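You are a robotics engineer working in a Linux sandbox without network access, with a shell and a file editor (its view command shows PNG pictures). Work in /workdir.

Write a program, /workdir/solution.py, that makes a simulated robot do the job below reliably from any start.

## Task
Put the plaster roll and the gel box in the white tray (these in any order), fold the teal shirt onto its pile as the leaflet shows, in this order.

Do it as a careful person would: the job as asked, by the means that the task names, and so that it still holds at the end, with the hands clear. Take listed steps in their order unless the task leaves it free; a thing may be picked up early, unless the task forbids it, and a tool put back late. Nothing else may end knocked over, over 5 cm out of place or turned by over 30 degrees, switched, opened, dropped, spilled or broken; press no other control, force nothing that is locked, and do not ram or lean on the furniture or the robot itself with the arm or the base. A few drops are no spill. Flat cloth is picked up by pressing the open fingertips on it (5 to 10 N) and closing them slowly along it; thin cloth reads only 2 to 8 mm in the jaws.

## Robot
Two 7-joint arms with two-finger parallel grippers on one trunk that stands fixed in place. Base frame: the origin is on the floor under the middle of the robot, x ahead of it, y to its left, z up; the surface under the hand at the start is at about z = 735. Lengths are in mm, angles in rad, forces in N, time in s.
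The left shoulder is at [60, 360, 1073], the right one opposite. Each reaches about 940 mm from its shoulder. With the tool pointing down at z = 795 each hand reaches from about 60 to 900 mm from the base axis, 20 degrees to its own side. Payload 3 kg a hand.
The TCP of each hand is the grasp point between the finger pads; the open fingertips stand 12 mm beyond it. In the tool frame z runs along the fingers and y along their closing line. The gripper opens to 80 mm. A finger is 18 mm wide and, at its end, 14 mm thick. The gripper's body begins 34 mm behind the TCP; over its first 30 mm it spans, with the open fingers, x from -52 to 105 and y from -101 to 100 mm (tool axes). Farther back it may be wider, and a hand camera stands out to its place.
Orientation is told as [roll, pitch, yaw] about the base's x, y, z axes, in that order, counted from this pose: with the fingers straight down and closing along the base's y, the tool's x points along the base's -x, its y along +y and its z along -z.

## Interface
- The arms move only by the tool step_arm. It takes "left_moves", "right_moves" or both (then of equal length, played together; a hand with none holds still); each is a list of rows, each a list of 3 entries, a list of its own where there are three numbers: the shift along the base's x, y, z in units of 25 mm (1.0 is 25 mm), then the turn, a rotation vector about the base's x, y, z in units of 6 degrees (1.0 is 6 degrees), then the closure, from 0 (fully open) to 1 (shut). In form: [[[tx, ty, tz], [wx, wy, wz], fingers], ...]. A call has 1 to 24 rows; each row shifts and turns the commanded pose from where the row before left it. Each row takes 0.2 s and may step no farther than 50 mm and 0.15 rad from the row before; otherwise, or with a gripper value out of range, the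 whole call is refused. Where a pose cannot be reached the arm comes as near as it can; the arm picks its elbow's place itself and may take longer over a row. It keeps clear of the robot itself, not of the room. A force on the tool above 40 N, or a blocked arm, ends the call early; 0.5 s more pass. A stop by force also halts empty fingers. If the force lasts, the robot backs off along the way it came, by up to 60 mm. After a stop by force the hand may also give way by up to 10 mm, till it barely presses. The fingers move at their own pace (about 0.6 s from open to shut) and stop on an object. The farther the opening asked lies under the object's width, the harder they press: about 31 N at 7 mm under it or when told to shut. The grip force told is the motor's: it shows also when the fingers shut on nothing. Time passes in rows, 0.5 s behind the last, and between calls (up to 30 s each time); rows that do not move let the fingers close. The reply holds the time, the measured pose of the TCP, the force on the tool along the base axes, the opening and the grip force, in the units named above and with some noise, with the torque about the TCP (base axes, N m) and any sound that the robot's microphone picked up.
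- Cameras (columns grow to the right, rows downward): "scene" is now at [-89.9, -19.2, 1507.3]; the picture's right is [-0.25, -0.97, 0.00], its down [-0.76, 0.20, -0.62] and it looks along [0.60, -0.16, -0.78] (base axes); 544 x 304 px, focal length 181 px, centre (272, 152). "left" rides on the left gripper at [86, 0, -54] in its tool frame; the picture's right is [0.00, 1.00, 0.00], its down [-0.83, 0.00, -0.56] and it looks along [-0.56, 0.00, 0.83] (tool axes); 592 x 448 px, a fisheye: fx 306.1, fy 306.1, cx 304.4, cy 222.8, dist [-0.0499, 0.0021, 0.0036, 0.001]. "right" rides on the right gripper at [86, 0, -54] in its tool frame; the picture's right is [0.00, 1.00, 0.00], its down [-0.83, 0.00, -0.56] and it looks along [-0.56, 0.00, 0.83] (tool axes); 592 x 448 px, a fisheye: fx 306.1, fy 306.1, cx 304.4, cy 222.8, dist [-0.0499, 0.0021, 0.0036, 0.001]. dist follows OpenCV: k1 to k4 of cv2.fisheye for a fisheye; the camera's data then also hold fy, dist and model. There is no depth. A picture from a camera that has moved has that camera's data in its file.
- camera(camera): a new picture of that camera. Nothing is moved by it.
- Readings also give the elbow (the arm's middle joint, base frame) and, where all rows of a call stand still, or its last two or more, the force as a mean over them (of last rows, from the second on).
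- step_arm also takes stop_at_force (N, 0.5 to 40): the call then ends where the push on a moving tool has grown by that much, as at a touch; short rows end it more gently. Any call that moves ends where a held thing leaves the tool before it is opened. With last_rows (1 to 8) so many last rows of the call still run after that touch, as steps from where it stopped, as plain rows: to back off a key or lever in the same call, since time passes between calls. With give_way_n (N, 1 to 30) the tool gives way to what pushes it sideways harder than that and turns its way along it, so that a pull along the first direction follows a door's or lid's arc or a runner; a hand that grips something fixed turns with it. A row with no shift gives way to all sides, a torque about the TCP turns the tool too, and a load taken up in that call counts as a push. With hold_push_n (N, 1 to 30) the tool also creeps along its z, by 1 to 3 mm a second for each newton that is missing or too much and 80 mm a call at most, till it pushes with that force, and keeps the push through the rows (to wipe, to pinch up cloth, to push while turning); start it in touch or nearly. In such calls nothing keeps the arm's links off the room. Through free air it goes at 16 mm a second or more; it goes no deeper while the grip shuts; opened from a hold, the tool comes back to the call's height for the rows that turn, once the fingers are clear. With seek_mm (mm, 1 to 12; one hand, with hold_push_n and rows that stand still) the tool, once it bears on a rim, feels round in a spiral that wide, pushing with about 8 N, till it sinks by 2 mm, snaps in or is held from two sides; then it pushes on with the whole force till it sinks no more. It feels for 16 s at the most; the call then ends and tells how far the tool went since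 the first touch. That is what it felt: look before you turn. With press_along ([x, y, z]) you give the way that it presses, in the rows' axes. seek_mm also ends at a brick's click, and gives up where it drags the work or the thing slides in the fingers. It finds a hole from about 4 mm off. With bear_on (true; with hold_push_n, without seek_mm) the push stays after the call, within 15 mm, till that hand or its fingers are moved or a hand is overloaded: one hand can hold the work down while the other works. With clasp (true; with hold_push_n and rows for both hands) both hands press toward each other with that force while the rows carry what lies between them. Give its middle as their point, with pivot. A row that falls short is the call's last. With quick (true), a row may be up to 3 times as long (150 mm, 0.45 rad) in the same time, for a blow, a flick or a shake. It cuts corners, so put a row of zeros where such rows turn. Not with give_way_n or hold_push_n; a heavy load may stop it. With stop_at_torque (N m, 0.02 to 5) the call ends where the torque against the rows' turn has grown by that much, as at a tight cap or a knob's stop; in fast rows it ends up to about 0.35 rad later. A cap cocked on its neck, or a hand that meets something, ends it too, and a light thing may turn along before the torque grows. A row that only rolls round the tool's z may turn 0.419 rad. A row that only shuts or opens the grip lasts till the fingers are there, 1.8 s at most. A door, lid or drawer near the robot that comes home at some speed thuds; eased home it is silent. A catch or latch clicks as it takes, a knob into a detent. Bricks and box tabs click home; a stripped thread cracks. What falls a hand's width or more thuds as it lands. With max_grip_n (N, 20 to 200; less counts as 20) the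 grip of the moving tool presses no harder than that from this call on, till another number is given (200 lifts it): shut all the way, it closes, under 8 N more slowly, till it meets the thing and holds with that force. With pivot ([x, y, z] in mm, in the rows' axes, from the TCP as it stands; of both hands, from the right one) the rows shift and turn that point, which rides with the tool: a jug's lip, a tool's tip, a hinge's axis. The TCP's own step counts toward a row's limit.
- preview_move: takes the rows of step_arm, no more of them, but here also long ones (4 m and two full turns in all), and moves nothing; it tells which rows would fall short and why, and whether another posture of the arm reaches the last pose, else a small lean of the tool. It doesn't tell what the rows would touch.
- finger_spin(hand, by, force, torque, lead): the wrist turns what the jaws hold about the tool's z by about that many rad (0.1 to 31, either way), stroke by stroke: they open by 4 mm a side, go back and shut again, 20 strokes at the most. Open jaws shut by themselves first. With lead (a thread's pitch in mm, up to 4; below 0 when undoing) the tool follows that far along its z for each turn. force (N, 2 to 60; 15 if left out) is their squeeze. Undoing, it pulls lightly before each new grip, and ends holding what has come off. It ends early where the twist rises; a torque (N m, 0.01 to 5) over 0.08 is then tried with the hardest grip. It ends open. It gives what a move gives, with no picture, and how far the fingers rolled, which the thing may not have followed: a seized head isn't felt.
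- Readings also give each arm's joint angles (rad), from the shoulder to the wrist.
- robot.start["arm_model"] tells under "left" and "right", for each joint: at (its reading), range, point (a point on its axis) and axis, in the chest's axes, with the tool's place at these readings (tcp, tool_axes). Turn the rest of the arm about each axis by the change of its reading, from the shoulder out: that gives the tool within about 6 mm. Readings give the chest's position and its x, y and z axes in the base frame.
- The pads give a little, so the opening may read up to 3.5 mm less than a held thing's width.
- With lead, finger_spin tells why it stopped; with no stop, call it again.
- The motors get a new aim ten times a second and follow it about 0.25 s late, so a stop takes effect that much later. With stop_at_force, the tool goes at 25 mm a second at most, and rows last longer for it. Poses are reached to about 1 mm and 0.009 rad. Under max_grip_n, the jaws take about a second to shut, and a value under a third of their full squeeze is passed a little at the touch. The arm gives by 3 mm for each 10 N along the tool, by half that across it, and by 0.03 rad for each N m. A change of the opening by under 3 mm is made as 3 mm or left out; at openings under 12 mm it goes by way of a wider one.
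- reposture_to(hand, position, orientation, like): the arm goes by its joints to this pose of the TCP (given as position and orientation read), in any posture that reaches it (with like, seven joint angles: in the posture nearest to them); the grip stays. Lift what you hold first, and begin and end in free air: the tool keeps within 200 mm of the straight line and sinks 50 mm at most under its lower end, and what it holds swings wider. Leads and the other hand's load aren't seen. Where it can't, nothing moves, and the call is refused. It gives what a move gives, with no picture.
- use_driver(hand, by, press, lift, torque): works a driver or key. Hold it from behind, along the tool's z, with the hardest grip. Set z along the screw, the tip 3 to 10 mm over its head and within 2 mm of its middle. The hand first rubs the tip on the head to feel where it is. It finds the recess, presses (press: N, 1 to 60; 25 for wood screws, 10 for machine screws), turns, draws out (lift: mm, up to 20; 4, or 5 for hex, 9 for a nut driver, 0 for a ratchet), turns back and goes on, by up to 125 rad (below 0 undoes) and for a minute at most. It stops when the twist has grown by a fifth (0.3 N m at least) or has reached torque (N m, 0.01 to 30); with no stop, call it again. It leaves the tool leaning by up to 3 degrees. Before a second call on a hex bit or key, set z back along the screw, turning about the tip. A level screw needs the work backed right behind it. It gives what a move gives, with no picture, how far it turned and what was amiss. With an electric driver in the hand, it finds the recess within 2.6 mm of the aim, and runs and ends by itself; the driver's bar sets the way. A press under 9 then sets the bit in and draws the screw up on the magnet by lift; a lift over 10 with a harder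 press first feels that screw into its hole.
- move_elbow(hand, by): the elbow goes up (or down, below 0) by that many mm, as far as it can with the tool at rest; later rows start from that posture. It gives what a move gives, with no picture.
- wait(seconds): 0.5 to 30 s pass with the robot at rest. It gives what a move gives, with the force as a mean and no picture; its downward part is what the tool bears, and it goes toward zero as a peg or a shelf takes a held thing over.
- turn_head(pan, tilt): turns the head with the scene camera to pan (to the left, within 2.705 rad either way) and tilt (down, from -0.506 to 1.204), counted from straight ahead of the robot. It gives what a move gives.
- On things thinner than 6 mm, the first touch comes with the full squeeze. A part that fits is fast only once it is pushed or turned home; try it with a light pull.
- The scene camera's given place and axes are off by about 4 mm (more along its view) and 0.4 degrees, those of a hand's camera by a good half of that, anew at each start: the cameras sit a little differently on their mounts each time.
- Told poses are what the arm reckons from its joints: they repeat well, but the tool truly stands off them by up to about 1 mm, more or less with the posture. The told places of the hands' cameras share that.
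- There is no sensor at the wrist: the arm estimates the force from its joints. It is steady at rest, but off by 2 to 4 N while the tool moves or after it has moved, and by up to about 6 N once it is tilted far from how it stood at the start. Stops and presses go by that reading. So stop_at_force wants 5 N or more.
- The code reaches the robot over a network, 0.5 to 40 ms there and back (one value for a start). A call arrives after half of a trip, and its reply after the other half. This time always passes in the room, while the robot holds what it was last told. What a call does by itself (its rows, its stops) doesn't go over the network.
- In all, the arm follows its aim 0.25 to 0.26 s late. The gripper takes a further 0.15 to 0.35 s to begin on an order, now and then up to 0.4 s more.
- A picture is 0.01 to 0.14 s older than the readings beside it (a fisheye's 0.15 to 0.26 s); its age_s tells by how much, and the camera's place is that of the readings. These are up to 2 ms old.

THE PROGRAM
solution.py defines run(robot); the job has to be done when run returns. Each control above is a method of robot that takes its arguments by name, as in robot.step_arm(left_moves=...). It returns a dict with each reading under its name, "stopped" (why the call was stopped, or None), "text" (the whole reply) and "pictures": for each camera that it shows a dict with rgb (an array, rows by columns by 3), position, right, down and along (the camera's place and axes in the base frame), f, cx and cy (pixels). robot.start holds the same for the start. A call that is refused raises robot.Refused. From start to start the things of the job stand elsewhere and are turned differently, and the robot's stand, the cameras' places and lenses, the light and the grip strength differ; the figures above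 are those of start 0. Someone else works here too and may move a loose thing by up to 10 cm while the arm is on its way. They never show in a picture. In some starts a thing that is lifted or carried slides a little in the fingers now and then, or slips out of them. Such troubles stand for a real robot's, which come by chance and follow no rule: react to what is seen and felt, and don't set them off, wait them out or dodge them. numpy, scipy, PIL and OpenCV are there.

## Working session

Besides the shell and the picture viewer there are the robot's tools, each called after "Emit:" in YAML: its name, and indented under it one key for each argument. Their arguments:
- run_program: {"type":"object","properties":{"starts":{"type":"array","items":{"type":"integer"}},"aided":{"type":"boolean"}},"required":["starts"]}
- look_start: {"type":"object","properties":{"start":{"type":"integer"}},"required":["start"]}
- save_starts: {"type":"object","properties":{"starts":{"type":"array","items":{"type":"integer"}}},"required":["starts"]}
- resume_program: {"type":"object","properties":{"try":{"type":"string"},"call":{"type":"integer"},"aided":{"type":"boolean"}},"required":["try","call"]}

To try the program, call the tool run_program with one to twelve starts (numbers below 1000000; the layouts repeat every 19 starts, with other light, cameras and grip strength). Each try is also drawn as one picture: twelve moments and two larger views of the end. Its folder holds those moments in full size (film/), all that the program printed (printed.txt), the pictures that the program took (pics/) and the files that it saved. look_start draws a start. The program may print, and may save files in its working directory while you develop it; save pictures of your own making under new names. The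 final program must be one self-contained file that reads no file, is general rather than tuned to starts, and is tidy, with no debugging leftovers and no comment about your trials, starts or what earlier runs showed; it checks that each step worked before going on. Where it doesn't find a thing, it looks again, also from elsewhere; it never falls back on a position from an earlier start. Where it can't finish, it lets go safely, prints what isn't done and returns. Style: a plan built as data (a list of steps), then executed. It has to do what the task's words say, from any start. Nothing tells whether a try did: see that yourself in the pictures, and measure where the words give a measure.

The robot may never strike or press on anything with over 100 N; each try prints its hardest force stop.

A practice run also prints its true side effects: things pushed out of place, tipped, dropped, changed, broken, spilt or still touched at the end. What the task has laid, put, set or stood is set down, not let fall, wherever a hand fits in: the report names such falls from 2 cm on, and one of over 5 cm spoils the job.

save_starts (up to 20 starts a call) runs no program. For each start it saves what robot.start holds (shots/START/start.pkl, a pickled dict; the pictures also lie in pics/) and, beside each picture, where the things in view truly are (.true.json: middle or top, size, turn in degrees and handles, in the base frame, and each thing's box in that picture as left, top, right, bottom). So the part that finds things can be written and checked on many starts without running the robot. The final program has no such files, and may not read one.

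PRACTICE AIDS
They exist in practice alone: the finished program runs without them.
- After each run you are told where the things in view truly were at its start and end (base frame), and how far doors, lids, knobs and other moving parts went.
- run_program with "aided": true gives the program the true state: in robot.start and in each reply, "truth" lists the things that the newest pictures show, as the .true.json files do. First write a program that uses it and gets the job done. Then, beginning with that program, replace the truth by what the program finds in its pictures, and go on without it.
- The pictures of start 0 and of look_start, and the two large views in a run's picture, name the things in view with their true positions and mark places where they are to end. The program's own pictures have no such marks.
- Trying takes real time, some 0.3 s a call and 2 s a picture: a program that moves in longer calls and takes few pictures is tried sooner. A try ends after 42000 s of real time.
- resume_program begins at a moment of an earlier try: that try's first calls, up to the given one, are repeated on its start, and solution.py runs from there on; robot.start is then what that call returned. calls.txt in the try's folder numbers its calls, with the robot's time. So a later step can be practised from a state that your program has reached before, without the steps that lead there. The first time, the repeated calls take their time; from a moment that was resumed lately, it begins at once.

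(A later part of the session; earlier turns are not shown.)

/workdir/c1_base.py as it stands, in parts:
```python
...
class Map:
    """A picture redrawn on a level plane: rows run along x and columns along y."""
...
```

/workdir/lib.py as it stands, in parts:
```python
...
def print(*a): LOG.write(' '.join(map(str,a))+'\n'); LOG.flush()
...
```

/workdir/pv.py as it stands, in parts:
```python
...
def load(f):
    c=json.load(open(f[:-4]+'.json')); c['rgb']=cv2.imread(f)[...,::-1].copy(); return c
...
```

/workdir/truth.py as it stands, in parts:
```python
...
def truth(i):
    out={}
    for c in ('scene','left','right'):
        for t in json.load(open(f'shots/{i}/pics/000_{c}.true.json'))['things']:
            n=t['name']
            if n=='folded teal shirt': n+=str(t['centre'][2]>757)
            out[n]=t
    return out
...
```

View /workdir/v/b.png

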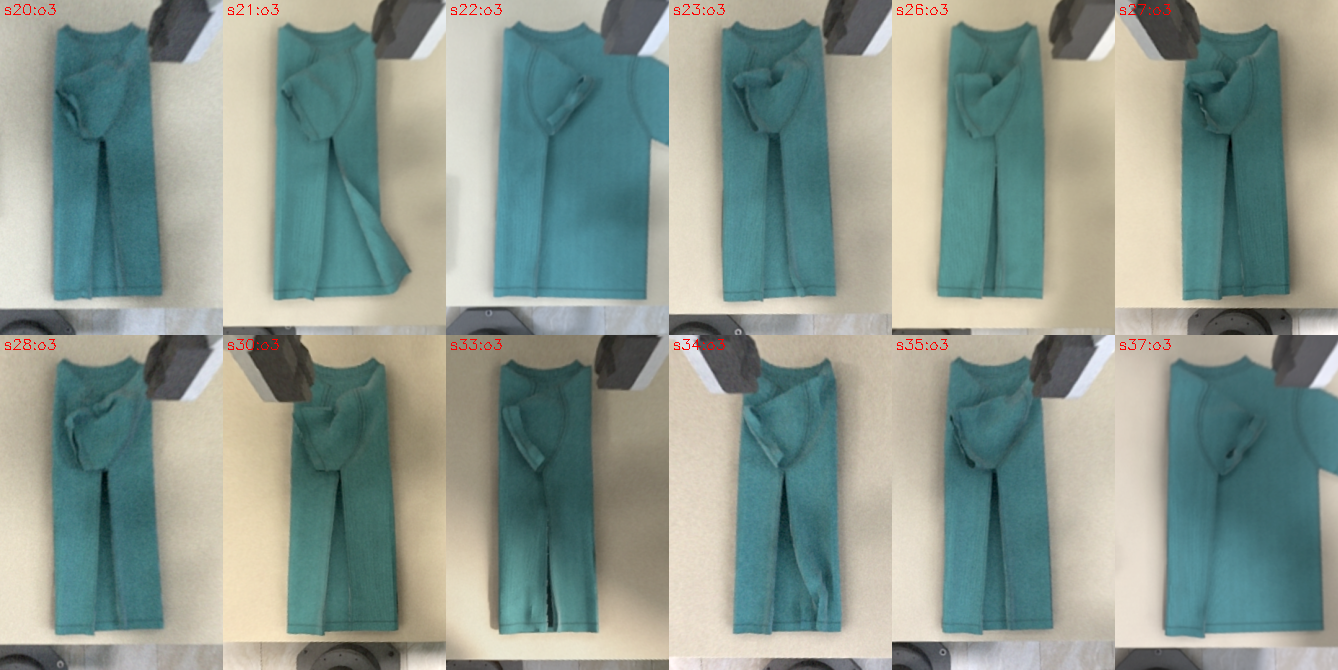

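View /workdir/v/a.png

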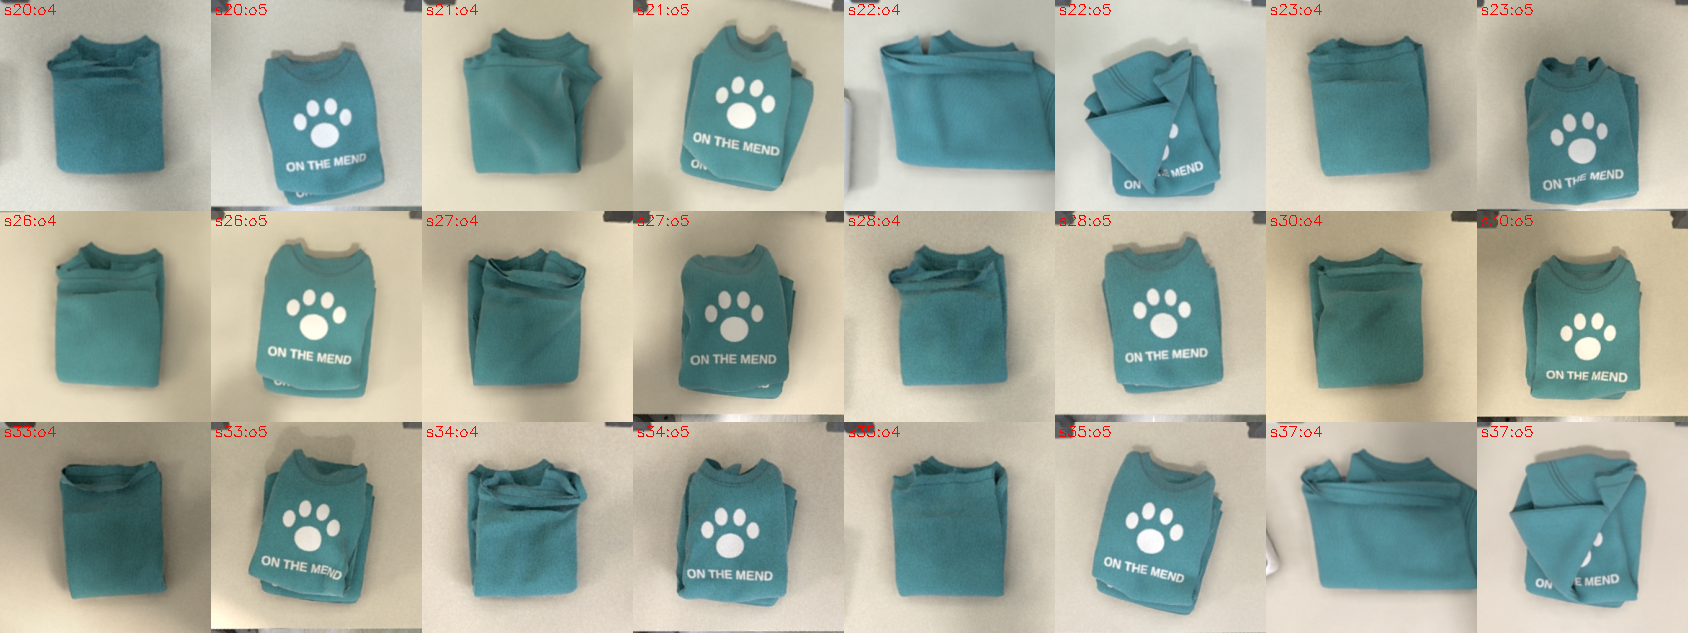

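```bash
cd /workdir && for s in 20 21 23 26 27 28 30 33 34 35; do echo $s $(grep '^#' runs/009_start$s/log.txt | tr -d "'{}" | sed 's/release: //;s/end_//g'); grep '^P' runs/009_start$s/log.txt | head -4 | sed 's/\.5//g;s/, / /g'; done; ls runs/009_start23/pics | grep png | tr '\n' ' '; ls runs/009_start22/film; grep '^Z' runs/009_start30/log.txt | tail -1; grep '^  m' runs/009_start23/log.txt | tail -9
```

```text
20 # A, depth: 34, roll: 0, hem_depth: 32, lay_roll: 40, first: 1.3
P [430.6 -299.1 -0.2] L [162 162 163 248 140] R [161 162 161 247 46]
P [401 -155.9 0.7] L [88 84 81 76 70] R [165 164 164 249 140]
P [401.3 -173.6 -0.1] L [92 92 93 92 88] R [81 75 68 63 27]
P [609 -142.1 1.7] size [111 93 101 79 88 93 91]
21 # B, depth: 46, roll: 0, hem_depth: 32, lay_roll: 40, first: 1.3
P [377.0 -154.9 0.2] L [164 163 163 249 146] R [164 164 164 249 150]
P [374.1 -145.4 -0.6] L [73 74 73 71 71] R [165 164 163 246 150]
P [373 -168.1 -0.8] L [93 93 92 92 92] R [107 77 70 65 13]
P [614.7 -127 -3.2] size [110 110 113 82 91 92 96]
23 # A, depth: 46, roll: 10, hem_depth: 40, lay_roll: 40, first: 1.3
P [428.8 -199.0 0.1] L [165 166 166 251 151] R [165 165 165 250 150]
P [406.4 -156.8 1.4] L [95 90 86 85 81] R [164 164 163 247 151]
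P [406.3 -168.7 0.3] L [92 92 92 92 92] R [87 82 76 73 31]
P [611.1 -143.6 5.1] size [110 110 97 88 93 86 91]
26 # B, depth: 34, roll: 0, hem_depth: 40, lay_roll: 40, first: 1.7
P [379.0 -152.2 -0.1] L [163 163 163 249 147] R [163 164 164 248 146]
P [381.9 -137 0.1] L [78 78 75 72 67] R [165 164 163 249 141]
P [380.1 -147.4 -2.9] L [93 93 92 93 92] R [73 70 66 58 23]
P [608.7 -126 -3.1] size [111 92 101 73 80 92 91]
27 # C, depth: 46, roll: 0, hem_depth: 40, lay_roll: 40, first: 1.7
P [379.1 -249.3 -0.2] L [163 163 163 247 142] R [163 162 162 248 143]
P [349.1 -195.4 0.7] L [84 82 79 75 68] R [165 164 163 248 141]
P [346.7 -198.1 3.0] L [78 75 70 62 5] R [91 92 92 93 92]
P [624.0 -214.7 1.2] size [111 91 98 89 91 81 94]
28 # A, depth: 34, roll: 10, hem_depth: 32, lay_roll: 25, first: 1.7
P [429.0 -302.1 -0.3] L [163 163 163 248 142] R [162 161 162 247 43]
P [403.3 -155.8 1.4] L [86 82 77 75 68] R [165 164 164 248 140]
P [398.8 -176.1 0.8] L [92 91 93 91 86] R [79 74 69 67 14]
P [608.6 -138.3 1.0] size [111 90 102 77 92 92 90]
30 # B, depth: 46, roll: 10, hem_depth: 32, lay_roll: 25, first: 1.7
P [378.6 -250.8 -0.1] L [162 162 162 247 142] R [162 162 162 247 141]
P [348.9 -199.8 0.9] L [88 83 78 73 68] R [164 164 164 248 137]
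P [346.4 -204.1 3.3] L [84 76 68 59 3] R [90 93 94 91 69]
P [613.2 -211.6 4.6] size [110 91 88 92 91 77 83]
33 # C, depth: 34, roll: 0, hem_depth: 32, lay_roll: 25, first: 1.3
P [384.8 -153.1 0.1] L [161 162 162 248 138] R [161 161 161 247 140]
P [381.0 -142.6 0.2] L [75 72 70 70 69] R [165 164 164 250 140]
P [381.9 -170.2 -0.1] L [92 92 93 93 90] R [3 61 57 54 29]
P [622.3 -127.7 2.6] size [109 100 94 62 67 90 94]
34 # A, depth: 46, roll: 0, hem_depth: 40, lay_roll: 25, first: 1.3
P [431.4 -149.1 -0.1] L [162 162 163 248 107] R [163 163 163 248 141]
P [420.9 -118.9 0.8] L [88 83 80 78 72] R [165 164 164 249 140]
P [425 -117.6 1.1] L [77 72 67 60 9] R [93 91 91 92 92]
P [617.7 -145.0 2.1] size [111 92 90 90 91 76 89]
35 # B, depth: 34, roll: 10, hem_depth: 40, lay_roll: 25, first: 1.3
P [378.9 -299.7 -0.0] L [163 163 163 248 145] R [162 162 162 248 143]
P [349.7 -198.1 1.2] L [88 83 79 74 66] R [165 164 164 248 138]
P [344.4 -207.6 -1.0] L [92 91 93 93 89] R [82 76 70 62 5]
P [618.4 -177.9 -1.1] size [109 98 96 83 88 89 91]
000_left.png 000_right.png 000_scene.png 002_left.png 004_right.png 017_left.png 019_right.png 030_right.png 041_right.png 044_right.png 046_right.png 057_right.png 063_scene.png 064_right.png 066_scene.png 067_right.png 070_scene.png 071_right.png 075_right.png 00_0s.png
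01_13s.png
02_25s.png
03_30s.png
04_44s.png
05_57s.png
06_68s.png
07_80s.png
08_93s.png
09_97s.png
10_106s.png
11_118s.png
Z 815.0 {'centre': [473.0, -599.0, 792.0], 'corners': [[589.0, -675.0, 781.0], [589.0, -535.0, 783.0], [383.0, -520.0, 798.0], [390.0, -679.0, 790.0]], 'top_z': 815.0, 'own_corners': [[570.0, -555.0, 782.0], [562.0, -606.0, 788.0], [487.0, -544.0, 791.0], [509.0, -674.0, 790.0]], 'lies_open': 0.25, 'neck': [588.0, -606.0, 778.0]}
  m 96.0 14 l[430, 331, 1030] F[1, -1, 2] w80.0 r[604, -167, 1011] F[-1, -1, -2] w80.0 real 1626
  m 99.1 12 r[501, -154, 872] F[0, 0, -2] w49.9 real 1635
  m 100.2 3 r[520, -151, 764] F[0, 0, -2] w49.9 real 1649
  m 103.6 13 r[544, -148, 752] F[-3, 1, 7] w8.2 real 1815
  m 107.3 12 r[694, -136, 1003] F[0, 1, -2] w7.0 real 1980
  m 112.3 22 r[708, -550, 1006] F[-2, -1, -2] w6.2 real 2385
  m 118.6 16 r[456, -559, 792] F[-1, -1, 14] w6.2 real 2606
  m 121.6 7 r[396, -564, 892] F[-1, 0, -2] w24.2 real 2678
  m 125.1 15 l[429, 329, 1032] F[3, 2, 0] w80.0 r[561, -556, 1012] F[-2, 0, -2] w80.0 real 2686
```

View /workdir/runs/009_start22/film.png

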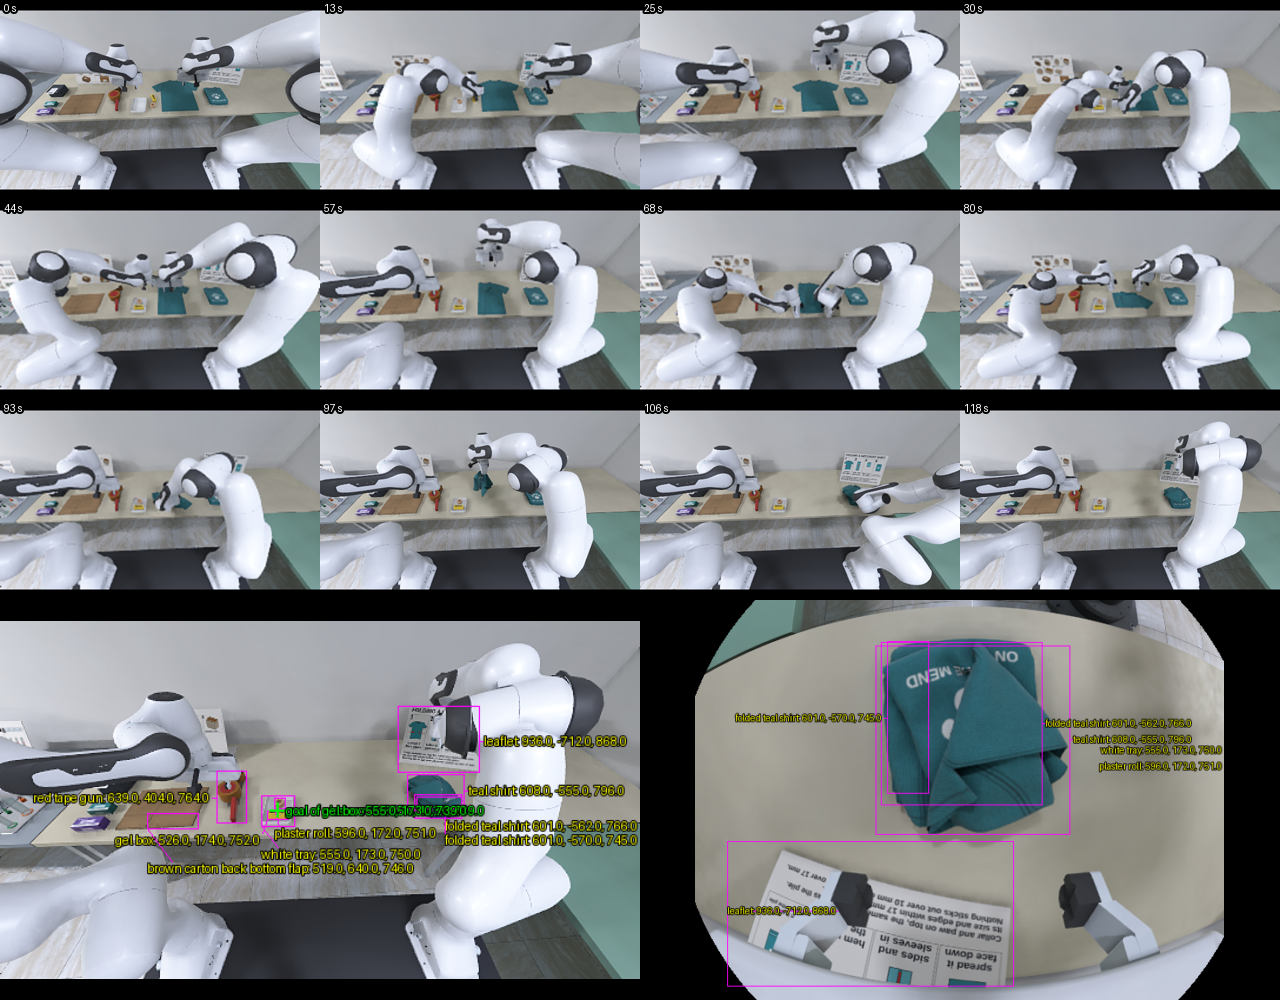

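```bash
cd /workdir && sed -n 30,36p runs/009_start22/calls.txt | cut -c1-250; grep -E '^  m' runs/009_start22/log.txt | sed -n 19,25p; python3 - <<'E'
import pickle,cv2,glob,numpy as np
s=pickle.load(open('shots/0/start.pkl','rb')); 
for j in s['arm_model']['right']['joints'] if 'joints' in s['arm_model']['right'] else [s['arm_model']['right']]: print(j)
print({k:v for k,v in s['arm_model']['right'].items() if k!='joints'})
rows=[]
for k in (20,23,28,30):
    f=sorted(glob.glob(f'runs/009_start{k}/pics/0[6-9]*.png'))[-7:-1]
    rows.append(np.hstack([cv2.resize(cv2.imread(x)[40:200,200:460],None,fx=1.4,fy=1.4,interpolation=cv2.INTER_CUBIC)[:224,:300] if 'scene' in x else cv2.resize(cv2.imread(x)[::-1,::-1],(296,224)) for x in f]))
cv2.imwrite('v/a.png',np.vstack(rows))
E
```

```text
30 52.8 s step_arm
31 54.9 s step_arm
32 54.9 s camera
33 56.8 s step_arm
34 56.8 s camera
35 59.1 s step_arm
36 59.1 s camera
  m 44.0 13 l[636, 68, 918] F[0, 0, 0] w50.0 r[547, -92, 936] F[0, -1, 0] w50.0 real 611
  m 45.3 8 l[625, 39, 908] F[0, 0, 0] w40.0 r[565, -124, 930] F[-1, 0, 0] w24.8 real 615
  m 46.3 9 l[618, 16, 893] F[0, 0, 1] w25.9 r[577, -150, 912] F[-1, -2, 0] w21.8 real 617
  m 47.2 19 l[620, 11, 875] F[0, 0, -1] w48.5 r[585, -161, 892] F[-1, -2, -1] w24.8 real 619
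  m 48.4 11 l[615, 14, 889] F[0, -1, -1] w16.3 r[600, -149, 907] F[-1, 0, 0] w17.8 real 621
  m 51.5 7 l[616, 60, 939] F[0, 0, 0] w20.4 r[578, -110, 958] F[0, 0, 1] w19.6 real 627
  m 52.8 3 l[616, 100, 1029] F[-1, -1, 0] w20.4 r[578, -151, 1047] F[0, 0, 1] w19.6 real 630
{'at': [0.08116, -0.07278, 0.0857, 2.1588, 0.00524, 1.05558, 0.16162], 'range': [[-2.86234, 2.86234], [-1.72788, 1.72788], [-2.86234, 2.86234], [0.10472, 3.03687], [-2.86234, 2.86234], [-0.57596, 3.12414], [-3.64774, 2.07694]], 'point': [[60.0, -360.0, 0.0], [60.0, -360.0, 0.0], [37.1, -361.9, 315.2], [118.2, -348.2, 321.1], [487.9, -286.7, 203.7], [487.9, -286.7, 203.7], [574.8, -272.5, 96.7]], 'axis': [[0.0, 0.0, 1.0], [-0.0811, 0.9967, 0.0], [-0.0725, -0.0059, 0.9973], [-0.1659, 0.9861, -0.0062], [0.8586, 0.1413, -0.4928], [-0.1633, 0.9866, -0.0016], [0.0001, -0.0016, -1.0]], 'slides': [False, False, False, False, False, False, False], 'tcp': [574.8, -272.7, -3.3], 'tool_axes': [[-1.0, -0.0025, -0.0001], [-0.0025, 1.0, -0.0016], [0.0001, -0.0016, -1.0]]}
{'at': [0.08116, -0.07278, 0.0857, 2.1588, 0.00524, 1.05558, 0.16162], 'range': [[-2.86234, 2.86234], [-1.72788, 1.72788], [-2.86234, 2.86234], [0.10472, 3.03687], [-2.86234, 2.86234], [-0.57596, 3.12414], [-3.64774, 2.07694]], 'point': [[60.0, -360.0, 0.0], [60.0, -360.0, 0.0], [37.1, -361.9, 315.2], [118.2, -348.2, 321.1], [487.9, -286.7, 203.7], [487.9, -286.7, 203.7], [574.8, -272.5, 96.7]], 'axis': [[0.0, 0.0, 1.0], [-0.0811, 0.9967, 0.0], [-0.0725, -0.0059, 0.9973], [-0.1659, 0.9861, -0.0062], [0.8586, 0.1413, -0.4928], [-0.1633, 0.9866, -0.0016], [0.0001, -0.0016, -1.0]], 'slides': [False, False, False, False, False, False, False], 'tcp': [574.8, -272.7, -3.3], 'tool_axes': [[-1.0, -0.0025, -0.0001], [-0.0025, 1.0, -0.0016], [0.0001, -0.0016,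 -1.0]]}
```

View /workdir/v/a.png

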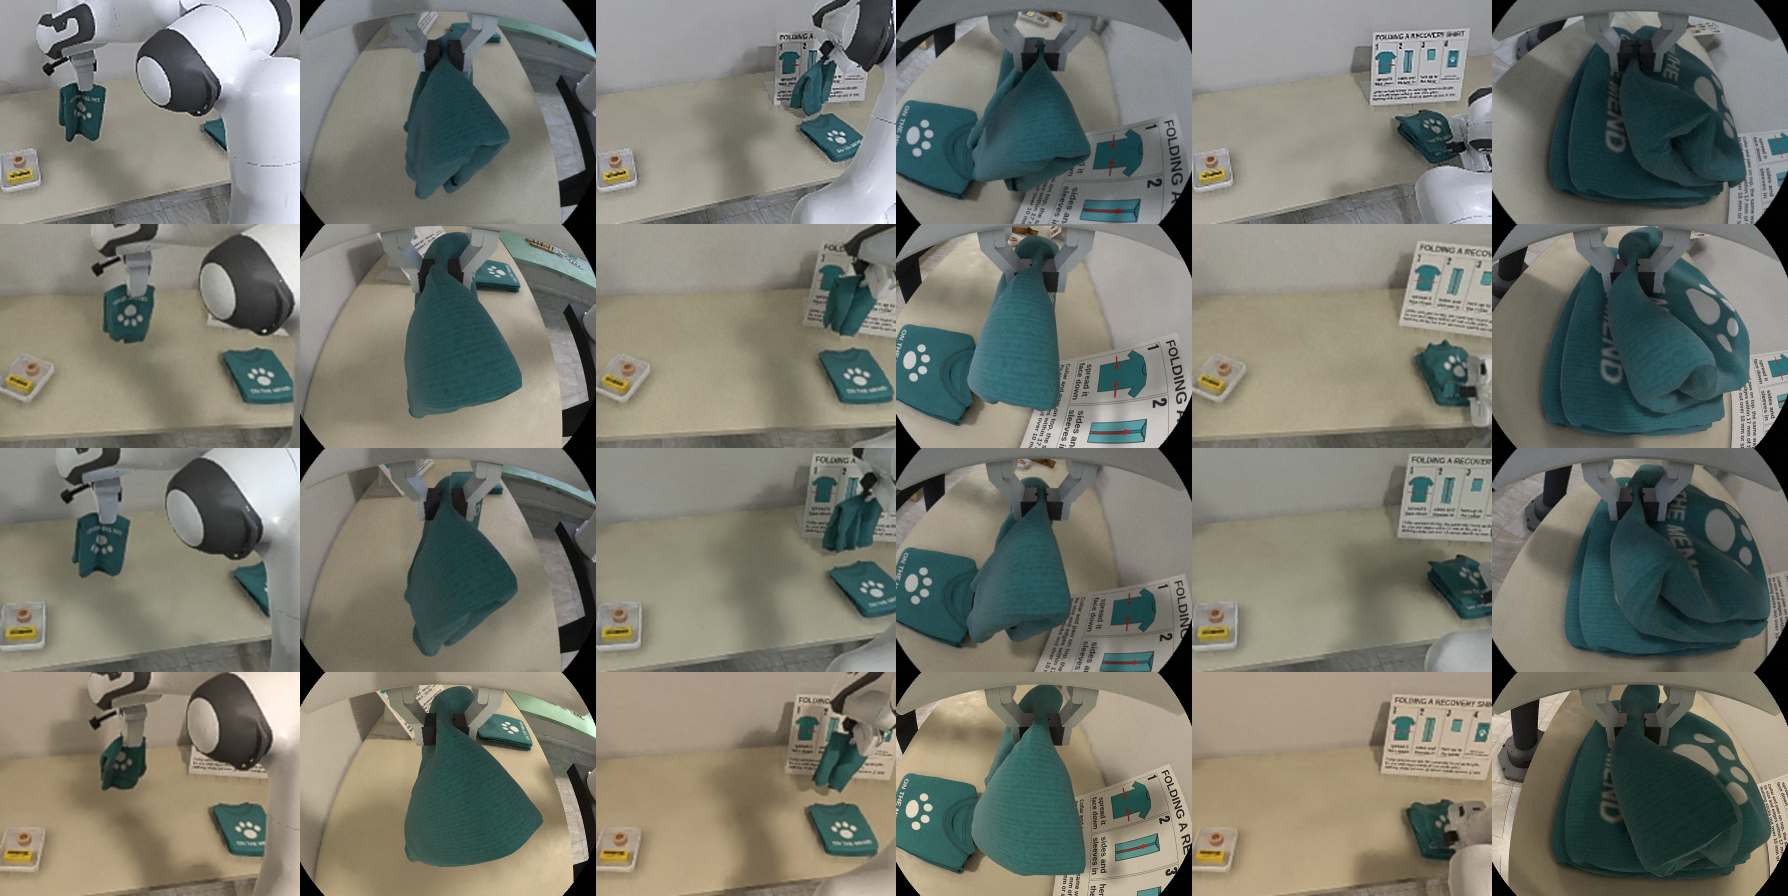

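```bash
cd /workdir && grep -vE '^Z' runs/009_start22/log.txt | sed -n 15,30p | cut -c1-220; grep -E '^  m' runs/009_start20/log.txt | sed -n 18,23p; grep -E '^  m' runs/009_start21/log.txt | sed -n 13,25p
```

```text
  m 24.7 7 l[430, 329, 1032] F[0, 0, 0] w79.9 r[623, -202, 1076] F[-1, -1, -1] w79.9 real 69
P [483.2, -201.7, 0.0] L [163.5, 163.5, 163.5, 248.5, 149.5] R [163.5, 163.5, 164.5, 249.5, 148.5]
  m 28.3 10 l[775, 29, 893] F[-1, 0, 1] w31.8 r[505, -35, 893] F[-1, 0, 0] w31.8 real 78
  m 29.8 4 l[778, 17, 753] F[-1, 0, 0] w31.8 r[505, -50, 754] F[-1, -1, 0] w31.8 real 88
  m 33.2 13 l[787, 5, 750] F[-3, 2, 7] w3.3 r[505, -60, 749] F[-1, 0, 6] w4.1 real 205
W 3.3 4.1
  m 38.7 18 l[755, -110, 754] F[0, 1, 4] w3.3 r[475, -44, 755] F[0, 0, 2] w4.1 real 438
  m 41.1 7 l[750, -118, 762] F[0, 1, 1] w19.6 r[474, -58, 766] F[0, -2, 0] w20.0 real 566
! 41.1 left hand out of reach row 4 (row 4: the arm would meet the other arm; short by 4.0 mm and 0.0 rad)
  m 42.4 3 l[749, -79, 852] F[-1, 0, 1] w19.6 r[475, -98, 856] F[0, 0, 1] w20.0 real 608
  m 44.0 13 l[636, 68, 918] F[0, 0, 0] w50.0 r[547, -92, 936] F[0, -1, 0] w50.0 real 611
! stopped 44.0 stopped in row 6 (right hand): the force on the tool passed its limit at 40 N (the readings are from after the stop); the commanded pose is now the measured one
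P [445.4, -78.3, -1.2] L [83.5, 81.5, 77.5, 76.5, 74.5] R [164.5, 165.5, 166.5, 94.5, 108.5]
  m 45.3 8 l[625, 39, 908] F[0, 0, 0] w40.0 r[565, -124, 930] F[-1, 0, 0] w24.8 real 615
! stopped 45.3 stopped in row 3 (left hand): the force on the tool passed its limit at 52 N (the readings are from after the stop) (hand on the other arm); the commanded pose is now the measured one
! 45.3 left hand out of reach row 3 (row 3: the arm would meet the other arm; short by 14.0 mm and 0.017 rad)
  m 48.7 3 l[701, -140, 853] F[-1, 1, -1] w0.0 r[421, -154, 858] F[1, 2, -1] w0.0 real 740
  m 52.6 13 l[430, 331, 1033] F[-1, 0, -1] w79.4 r[624, -150, 1076] F[0, 1, 0] w79.8 real 748
  m 56.9 14 l[426, -320, 892] F[0, 1, -1] w31.5 r[698, -381, 892] F[1, 0, 0] w32.2 real 759
  m 59.0 4 l[424, -309, 754] F[1, 0, -2] w31.5 r[702, -373, 754] F[1, 0, -1] w32.2 real 782
  m 62.5 13 l[425, -298, 750] F[-1, -1, 8] w5.2 r[710, -361, 749] F[-2, -3, 7] w4.2 real 889
  m 65.8 13 l[425, -192, 754] F[-2, 1, 2] w5.6 r[706, -122, 758] F[-1, 1, 3] w4.2 real 1014
  m 26.7 8 l[668, 77, 892] F[0, -1, -1] w32.4 r[398, 10, 892] F[0, -2, 1] w31.9 real 68
  m 28.2 4 l[675, 66, 754] F[1, -2, -1] w32.4 r[399, -2, 754] F[0, -1, 0] w31.9 real 80
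  m 31.7 13 l[682, 54, 750] F[0, 0, 8] w3.8 r[399, -14, 750] F[0, 0, 6] w3.6 real 208
  m 35.2 13 l[680, -183, 756] F[0, -1, 2] w3.6 r[398, -117, 756] F[0, -1, 2] w3.4 real 335
  m 43.5 7 l[654, -229, 803] F[0, 0, 0] w39.6 r[399, -171, 806] F[0, -2, -1] w40.3 real 680
  m 45.5 3 l[653, -190, 893] F[1, -1, 0] w39.6 r[399, -211, 896] F[-1, -2, 1] w40.3 real 684
  m 49.6 14 l[430, 329, 1032] F[0, -2, 0] w79.7 r[600, -155, 1077] F[0, -1, 0] w79.9 real 693
  m 53.8 14 l[393, -310, 892] F[0, 0, 0] w31.7 r[663, -378, 891] F[-1, -1, 1] w31.9 real 704
  m 55.9 4 l[394, -299, 754] F[1, -2, 0] w31.7 r[669, -370, 754] F[0, -1, 0] w31.9 real 733
  m 59.0 13 l[395, -287, 750] F[0, -3, 6] w0.0 r[677, -356, 749] F[0, -2, 6] w3.8 real 826
  m 62.2 13 l[395, -183, 755] F[-1, 0, 2] w0.0 r[680, -118, 759] F[0, 0, 2] w3.6 real 936
  m 65.4 7 l[396, -128, 804] F[0, -3, 0] w40.1 r[653, -72, 807] F[0, 0, 1] w39.6 real 1028
  m 67.3 3 l[397, -88, 894] F[0, -1, 0] w40.1 r[652, -111, 897] F[1, -1, 1] w39.6 real 1031
```

```bash
cd /workdir && for s in 20 21 23 26 27 28 30 33 34 35; do echo $s $(grep '^Z' runs/009_start$s/log.txt | awk '{print $2}' | tail -11| tr '\n' ' ') $(grep '^Z' runs/009_start$s/log.txt | tail -1 | sed "s/.*'corners': //;s/, 'top_z.*//;s/\.0//g") $(grep '^  m' runs/009_start$s/log.txt | tail -3 | head -2 | cut -d' ' -f6-12); done; S=20,26,28,30 python3 osheet.py 9 'o4.png,o5.png' 4 1.3
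```

```text
20 764.0 764.0 764.0 777.0 1009.0 1009.0 1011.0 1011.0 821.0 821.0 821.0 [[648, -788, 768], [632, -641, 776], [423, -664, 790], [441, -822, 794]] r[457, -745, 792] F[5, 0, 12] w4.9 r[399, -758, 892] F[0, -2, 0] w23.8
21 765.0 765.0 765.0 786.0 1013.0 1012.0 1013.0 1013.0 824.0 824.0 823.0 [[659, -534, 771], [472, -474, 786], [407, -621, 788], [568, -675, 781]] r[430, -546, 792] F[0, 1, 19] w7.7 r[430, -547, 796] F[1, 3, 14] w21.8
23 772.0 772.0 772.0 772.0 1018.0 1018.0 1019.0 1019.0 830.0 830.0 829.0 [[626, -583, 797], [610, -494, 799], [413, -485, 794], [431, -636, 811]] r[456, -559, 792] F[-1, -1, 14] w6.2 r[396, -564, 892] F[-1, 0, -2] w24.2
26 771.0 771.0 771.0 776.0 1008.0 1008.0 1009.0 1009.0 815.0 815.0 816.0 [[648, -452, 766], [441, -419, 791], [421, -574, 789], [644, -581, 763]] r[427, -504, 793] F[4, -1, 14] w5.1 r[425, -504, 795] F[1, 0, -1] w14.8
27 771.0 771.0 771.0 774.0 1013.0 1013.0 1016.0 1016.0 830.0 830.0 830.0 [[612, -629, 769], [603, -511, 764], [394, -493, 799], [398, -654, 789]] r[399, -572, 793] F[7, -2, 17] w6.6 r[399, -572, 796] F[2, -2, 11] w22.5
28 773.0 773.0 773.0 775.0 1014.0 1014.0 1014.0 1014.0 820.0 820.0 819.0 [[672, -738, 771], [650, -589, 770], [446, -611, 793], [450, -768, 804]] r[453, -696, 793] F[1, -1, 5] w7.0 r[451, -695, 791] F[-1, -1, 1] w24.0
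30 771.0 771.0 771.0 778.0 1019.0 1019.0 1021.0 1021.0 829.0 830.0 815.0 [[589, -675, 781], [589, -535, 783], [383, -520, 798], [390, -679, 790]] r[405, -591, 796] F[11, 0, 21] w9.7 r[402, -591, 794] F[1, 0, 7] w23.5
33 771.0 771.0 771.0 774.0 1011.0 1011.0 1013.0 1013.0 827.0 827.0 827.0 [[634, -520, 775], [434, -453, 800], [400, -595, 807], [611, -630, 775]] r[416, -543, 794] F[6, 1, 14] w8.6 r[413, -544, 794] F[-3, 3, 7] w23.6
34 772.0 772.0 772.0 781.0 1016.0 1016.0 1017.0 1017.0 837.0 837.0 826.0 [[660, -568, 780], [663, -465, 796], [461, -418, 793], [454, -580, 802]] r[467, -497, 796] F[4, -2, 15] w9.6 r[464, -498, 794] F[-2, -1, 1] w21.1
35 769.0 769.0 769.0 772.0 1013.0 1013.0 1012.0 1012.0 822.0 822.0 821.0 [[636, -621, 777], [438, -565, 795], [396, -716, 797], [598, -752, 775]] r[418, -646, 794] F[4, -3, 12] w4.1 r[416, -646, 793] F[-1, 1, 8] w19.7
```

View /workdir/v/a.png

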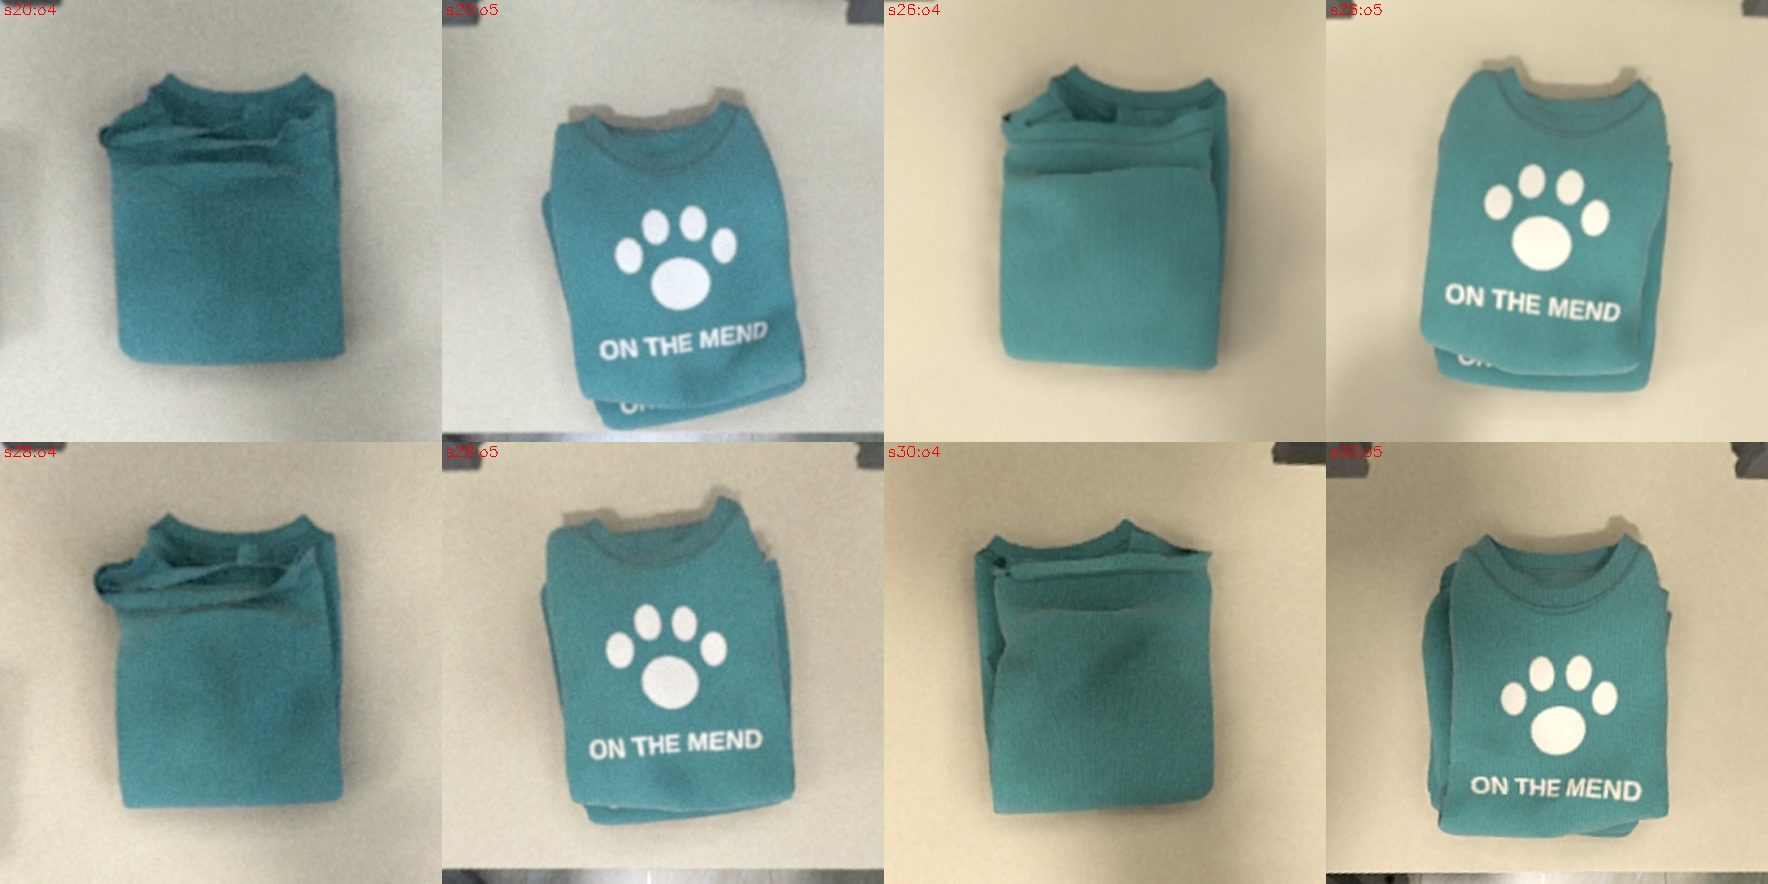

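```bash
cd /workdir && for s in 20 21 22 23 26 27 28 30 33 34 35 37; do echo $s $(grep '^#' runs/009_start$s/log.txt | cut -c15-17) $(grep -E '^(Z|W)' runs/009_start$s/log.txt | awk '{print $1=="W"?"|":$2}' | uniq | head -9| tr '\n' ' '); done; python3 osheet.py 9 'o2.png' 6 1.15 160 50 420 290; cp v/a.png v/b.png; S=20,21,23,26,27,28,30,33,34,35 python3 osheet.py 9 'o3.png' 6 1.15 160 50 420 290; python3 -c "
import cv2,numpy as np; cv2.imwrite('v/a.png',np.vstack([cv2.imread('v/b.png'),cv2.imread('v/a.png')]))"
```

```text
20 'A' 743.0 742.0 | 766.0 | 764.0 | 777.0 |
21 'B' 743.0 | 758.0 | 765.0 | 786.0 | 1013.0
22 'C' 743.0 | 765.0 | 765.0 | 770.0 | 1012.0
23 'A' 743.0 | 762.0 | 772.0 | 772.0 | 1018.0
26 'B' 743.0 | 758.0 | 771.0 | 776.0 | 1008.0
27 'C' 743.0 | 762.0 | 771.0 | 774.0 | 1013.0
28 'A' 743.0 742.0 | 767.0 | 773.0 | 775.0 |
30 'B' 743.0 | 754.0 | 771.0 | 778.0 | 1019.0
33 'C' 743.0 | 756.0 | 771.0 | 774.0 | 1011.0
34 'A' 743.0 | 755.0 | 772.0 | 781.0 | 1016.0
35 'B' 743.0 742.0 | 764.0 | 769.0 | 772.0 |
37 'C' 743.0 | 772.0 | 772.0 | 766.0 | 1015.0
```

View /workdir/v/a.png

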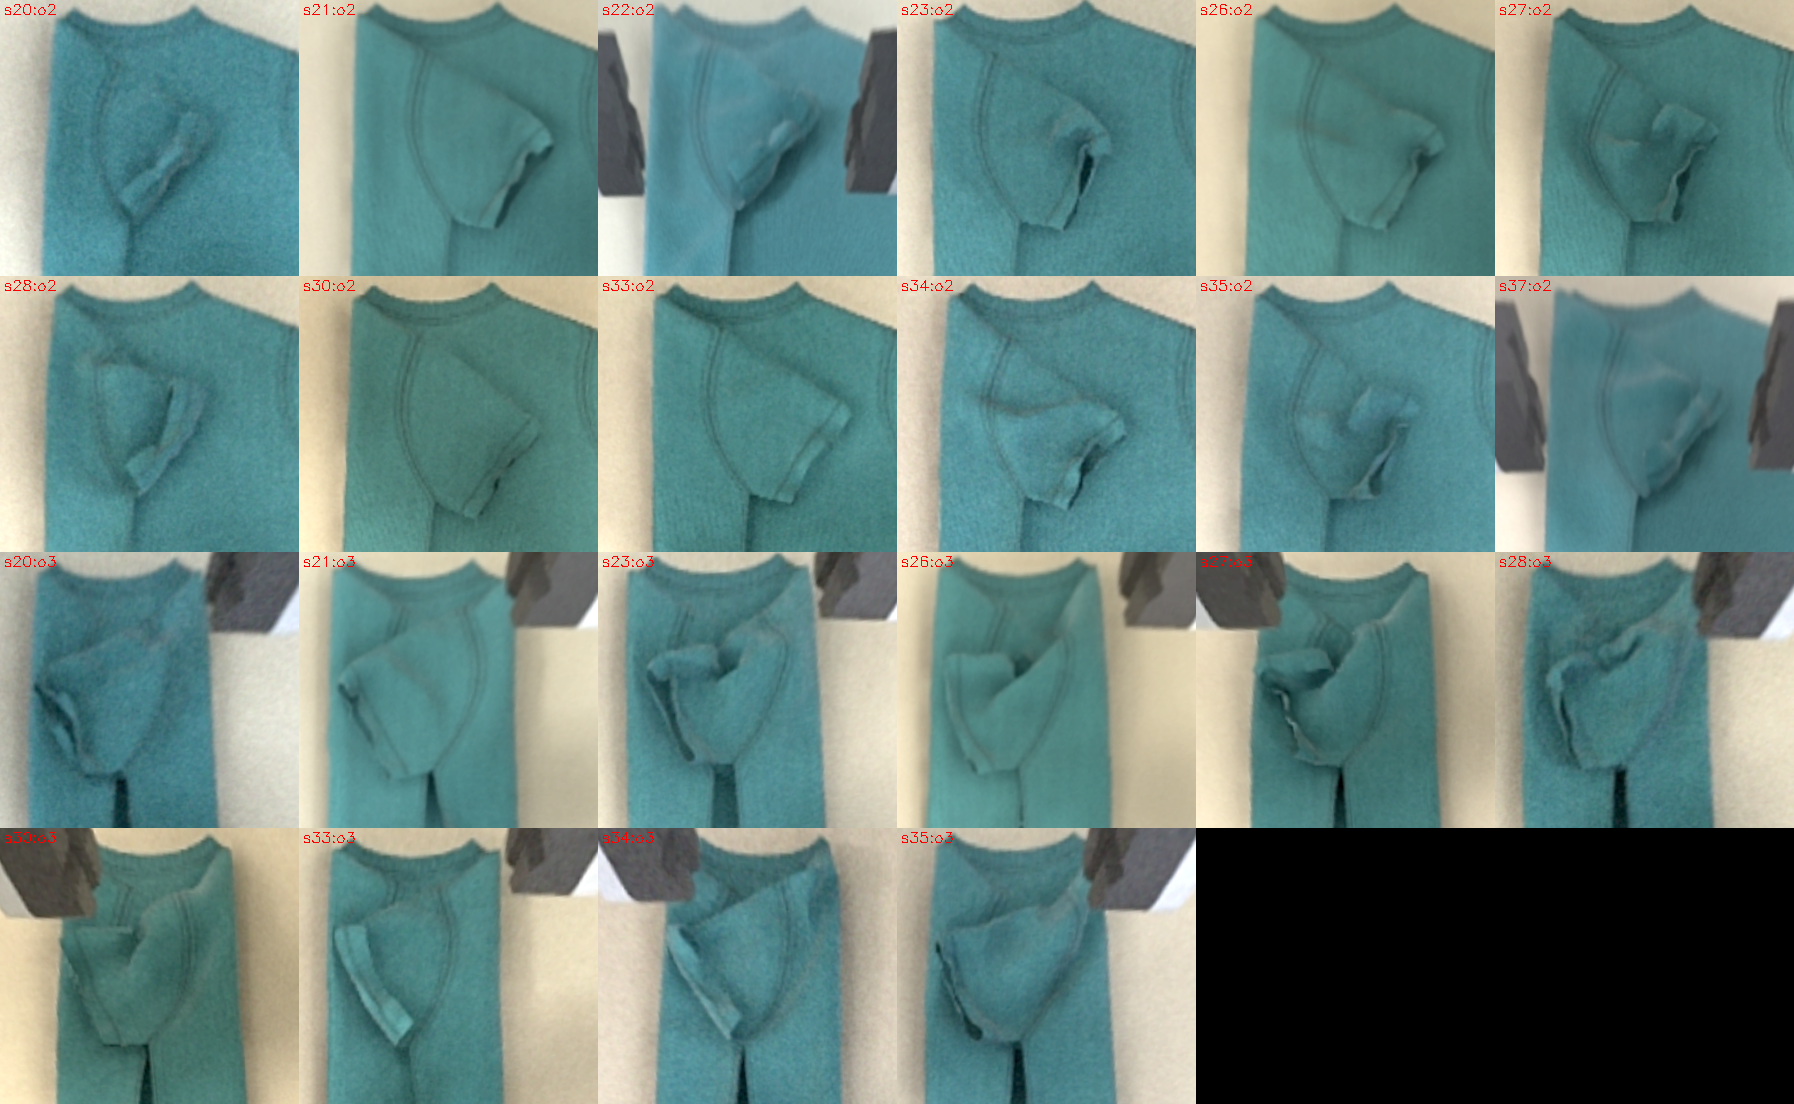

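```bash
cd /workdir
cat > vt.py <<'E'
import json,cv2,numpy as np,glob,re,sys
G={}; exec(''.join(open(f).read() for f in sorted(glob.glob('c[0-9]_*.py'))),G); globals().update(G)
def load(f):
    c=json.load(open(f[:-4]+'.json')); c['rgb']=cv2.imread(f)[...,::-1].copy(); return c
def runs(n): return sorted(glob.glob(f'runs/{n:03d}_*'),key=lambda s:int(re.findall(r'start(\d+)',s)[0]))
def sheet(ims,cols,name='v/a.png',sc=1):
    ims=[np.clip(i if i.ndim==3 else np.dstack([i]*3),0,255).astype(np.uint8)[::-1,::-1,::-1] for i in ims]
    while len(ims)%cols: ims.append(ims[0]*0)
    cv2.imwrite(name,cv2.resize(np.vstack([np.hstack(ims[i:i+cols]) for i in range(0,len(ims),cols)]),None,fx=sc,fy=sc,interpolation=cv2.INTER_AREA))
E
python3 - <<'E'
from vt import *
ims=[]
for d in runs(9):
    T=json.load(open(d+'/truth.json')); c=np.array(T['white tray']['centre'][:2])
    ims.append(Map(load(d+'/pics/002_left.png'),761,c+(0,-50),180).rgb)
for d in runs(9)[:6]:
    T=json.load(open(d+'/truth.json')); c=np.array(T['white tray']['centre'][:2])
    ims.append(Map(load(sorted(glob.glob(d+'/pics/01*_left.png'))[0]),761,c,180).rgb)
sheet(ims,6,sc=.85)
E
grep -E '^  m' runs/009_start27/log.txt | sed -n 7,11p; grep -E '^  m' runs/009_start26/log.txt | sed -n 28,33p
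```

```text
  m 12.5 5 l[484, 5, 754] F[1, 0, 0] w49.2 r[430, -400, 1033] F[3, -1, 2] w80.1 real 30
  m 13.7 1 l[484, 6, 755] F[1, 0, 1] w31.5 real 33
  m 16.5 11 l[438, 125, 758] F[0, 0, 0] w31.2 real 43
  m 18.4 4 l[437, 125, 849] F[1, 0, -1] w40.2 real 48
  m 21.3 12 l[468, 133, 972] F[-1, -1, 0] w80.1 r[430, -400, 1032] F[2, -1, 2] w80.1 real 53
  m 70.0 4 l[431, 330, 1032] F[0, -1, -1] w79.6 r[541, -38, 1077] F[-2, -1, 1] w80.0 real 1021
  m 73.6 13 l[380, -46, 891] F[-2, -1, 0] w43.7 r[378, -229, 891] F[-2, 0, -1] w44.1 real 1030
  m 75.0 4 l[398, -67, 758] F[-1, 0, -1] w43.7 r[396, -210, 757] F[0, -1, 0] w44.1 real 1041
  m 78.5 13 l[419, -68, 753] F[-3, -2, 7] w5.1 r[417, -211, 751] F[-2, 0, 8] w5.9 real 1155
  m 83.2 21 l[666, -60, 762] F[0, -2, 1] w4.7 r[660, -202, 763] F[0, -2, 3] w5.9 real 1336
  m 86.3 7 l[720, -62, 809] F[0, 0, 0] w39.8 r[713, -206, 811] F[0, 1, -1] w40.2 real 1454
```

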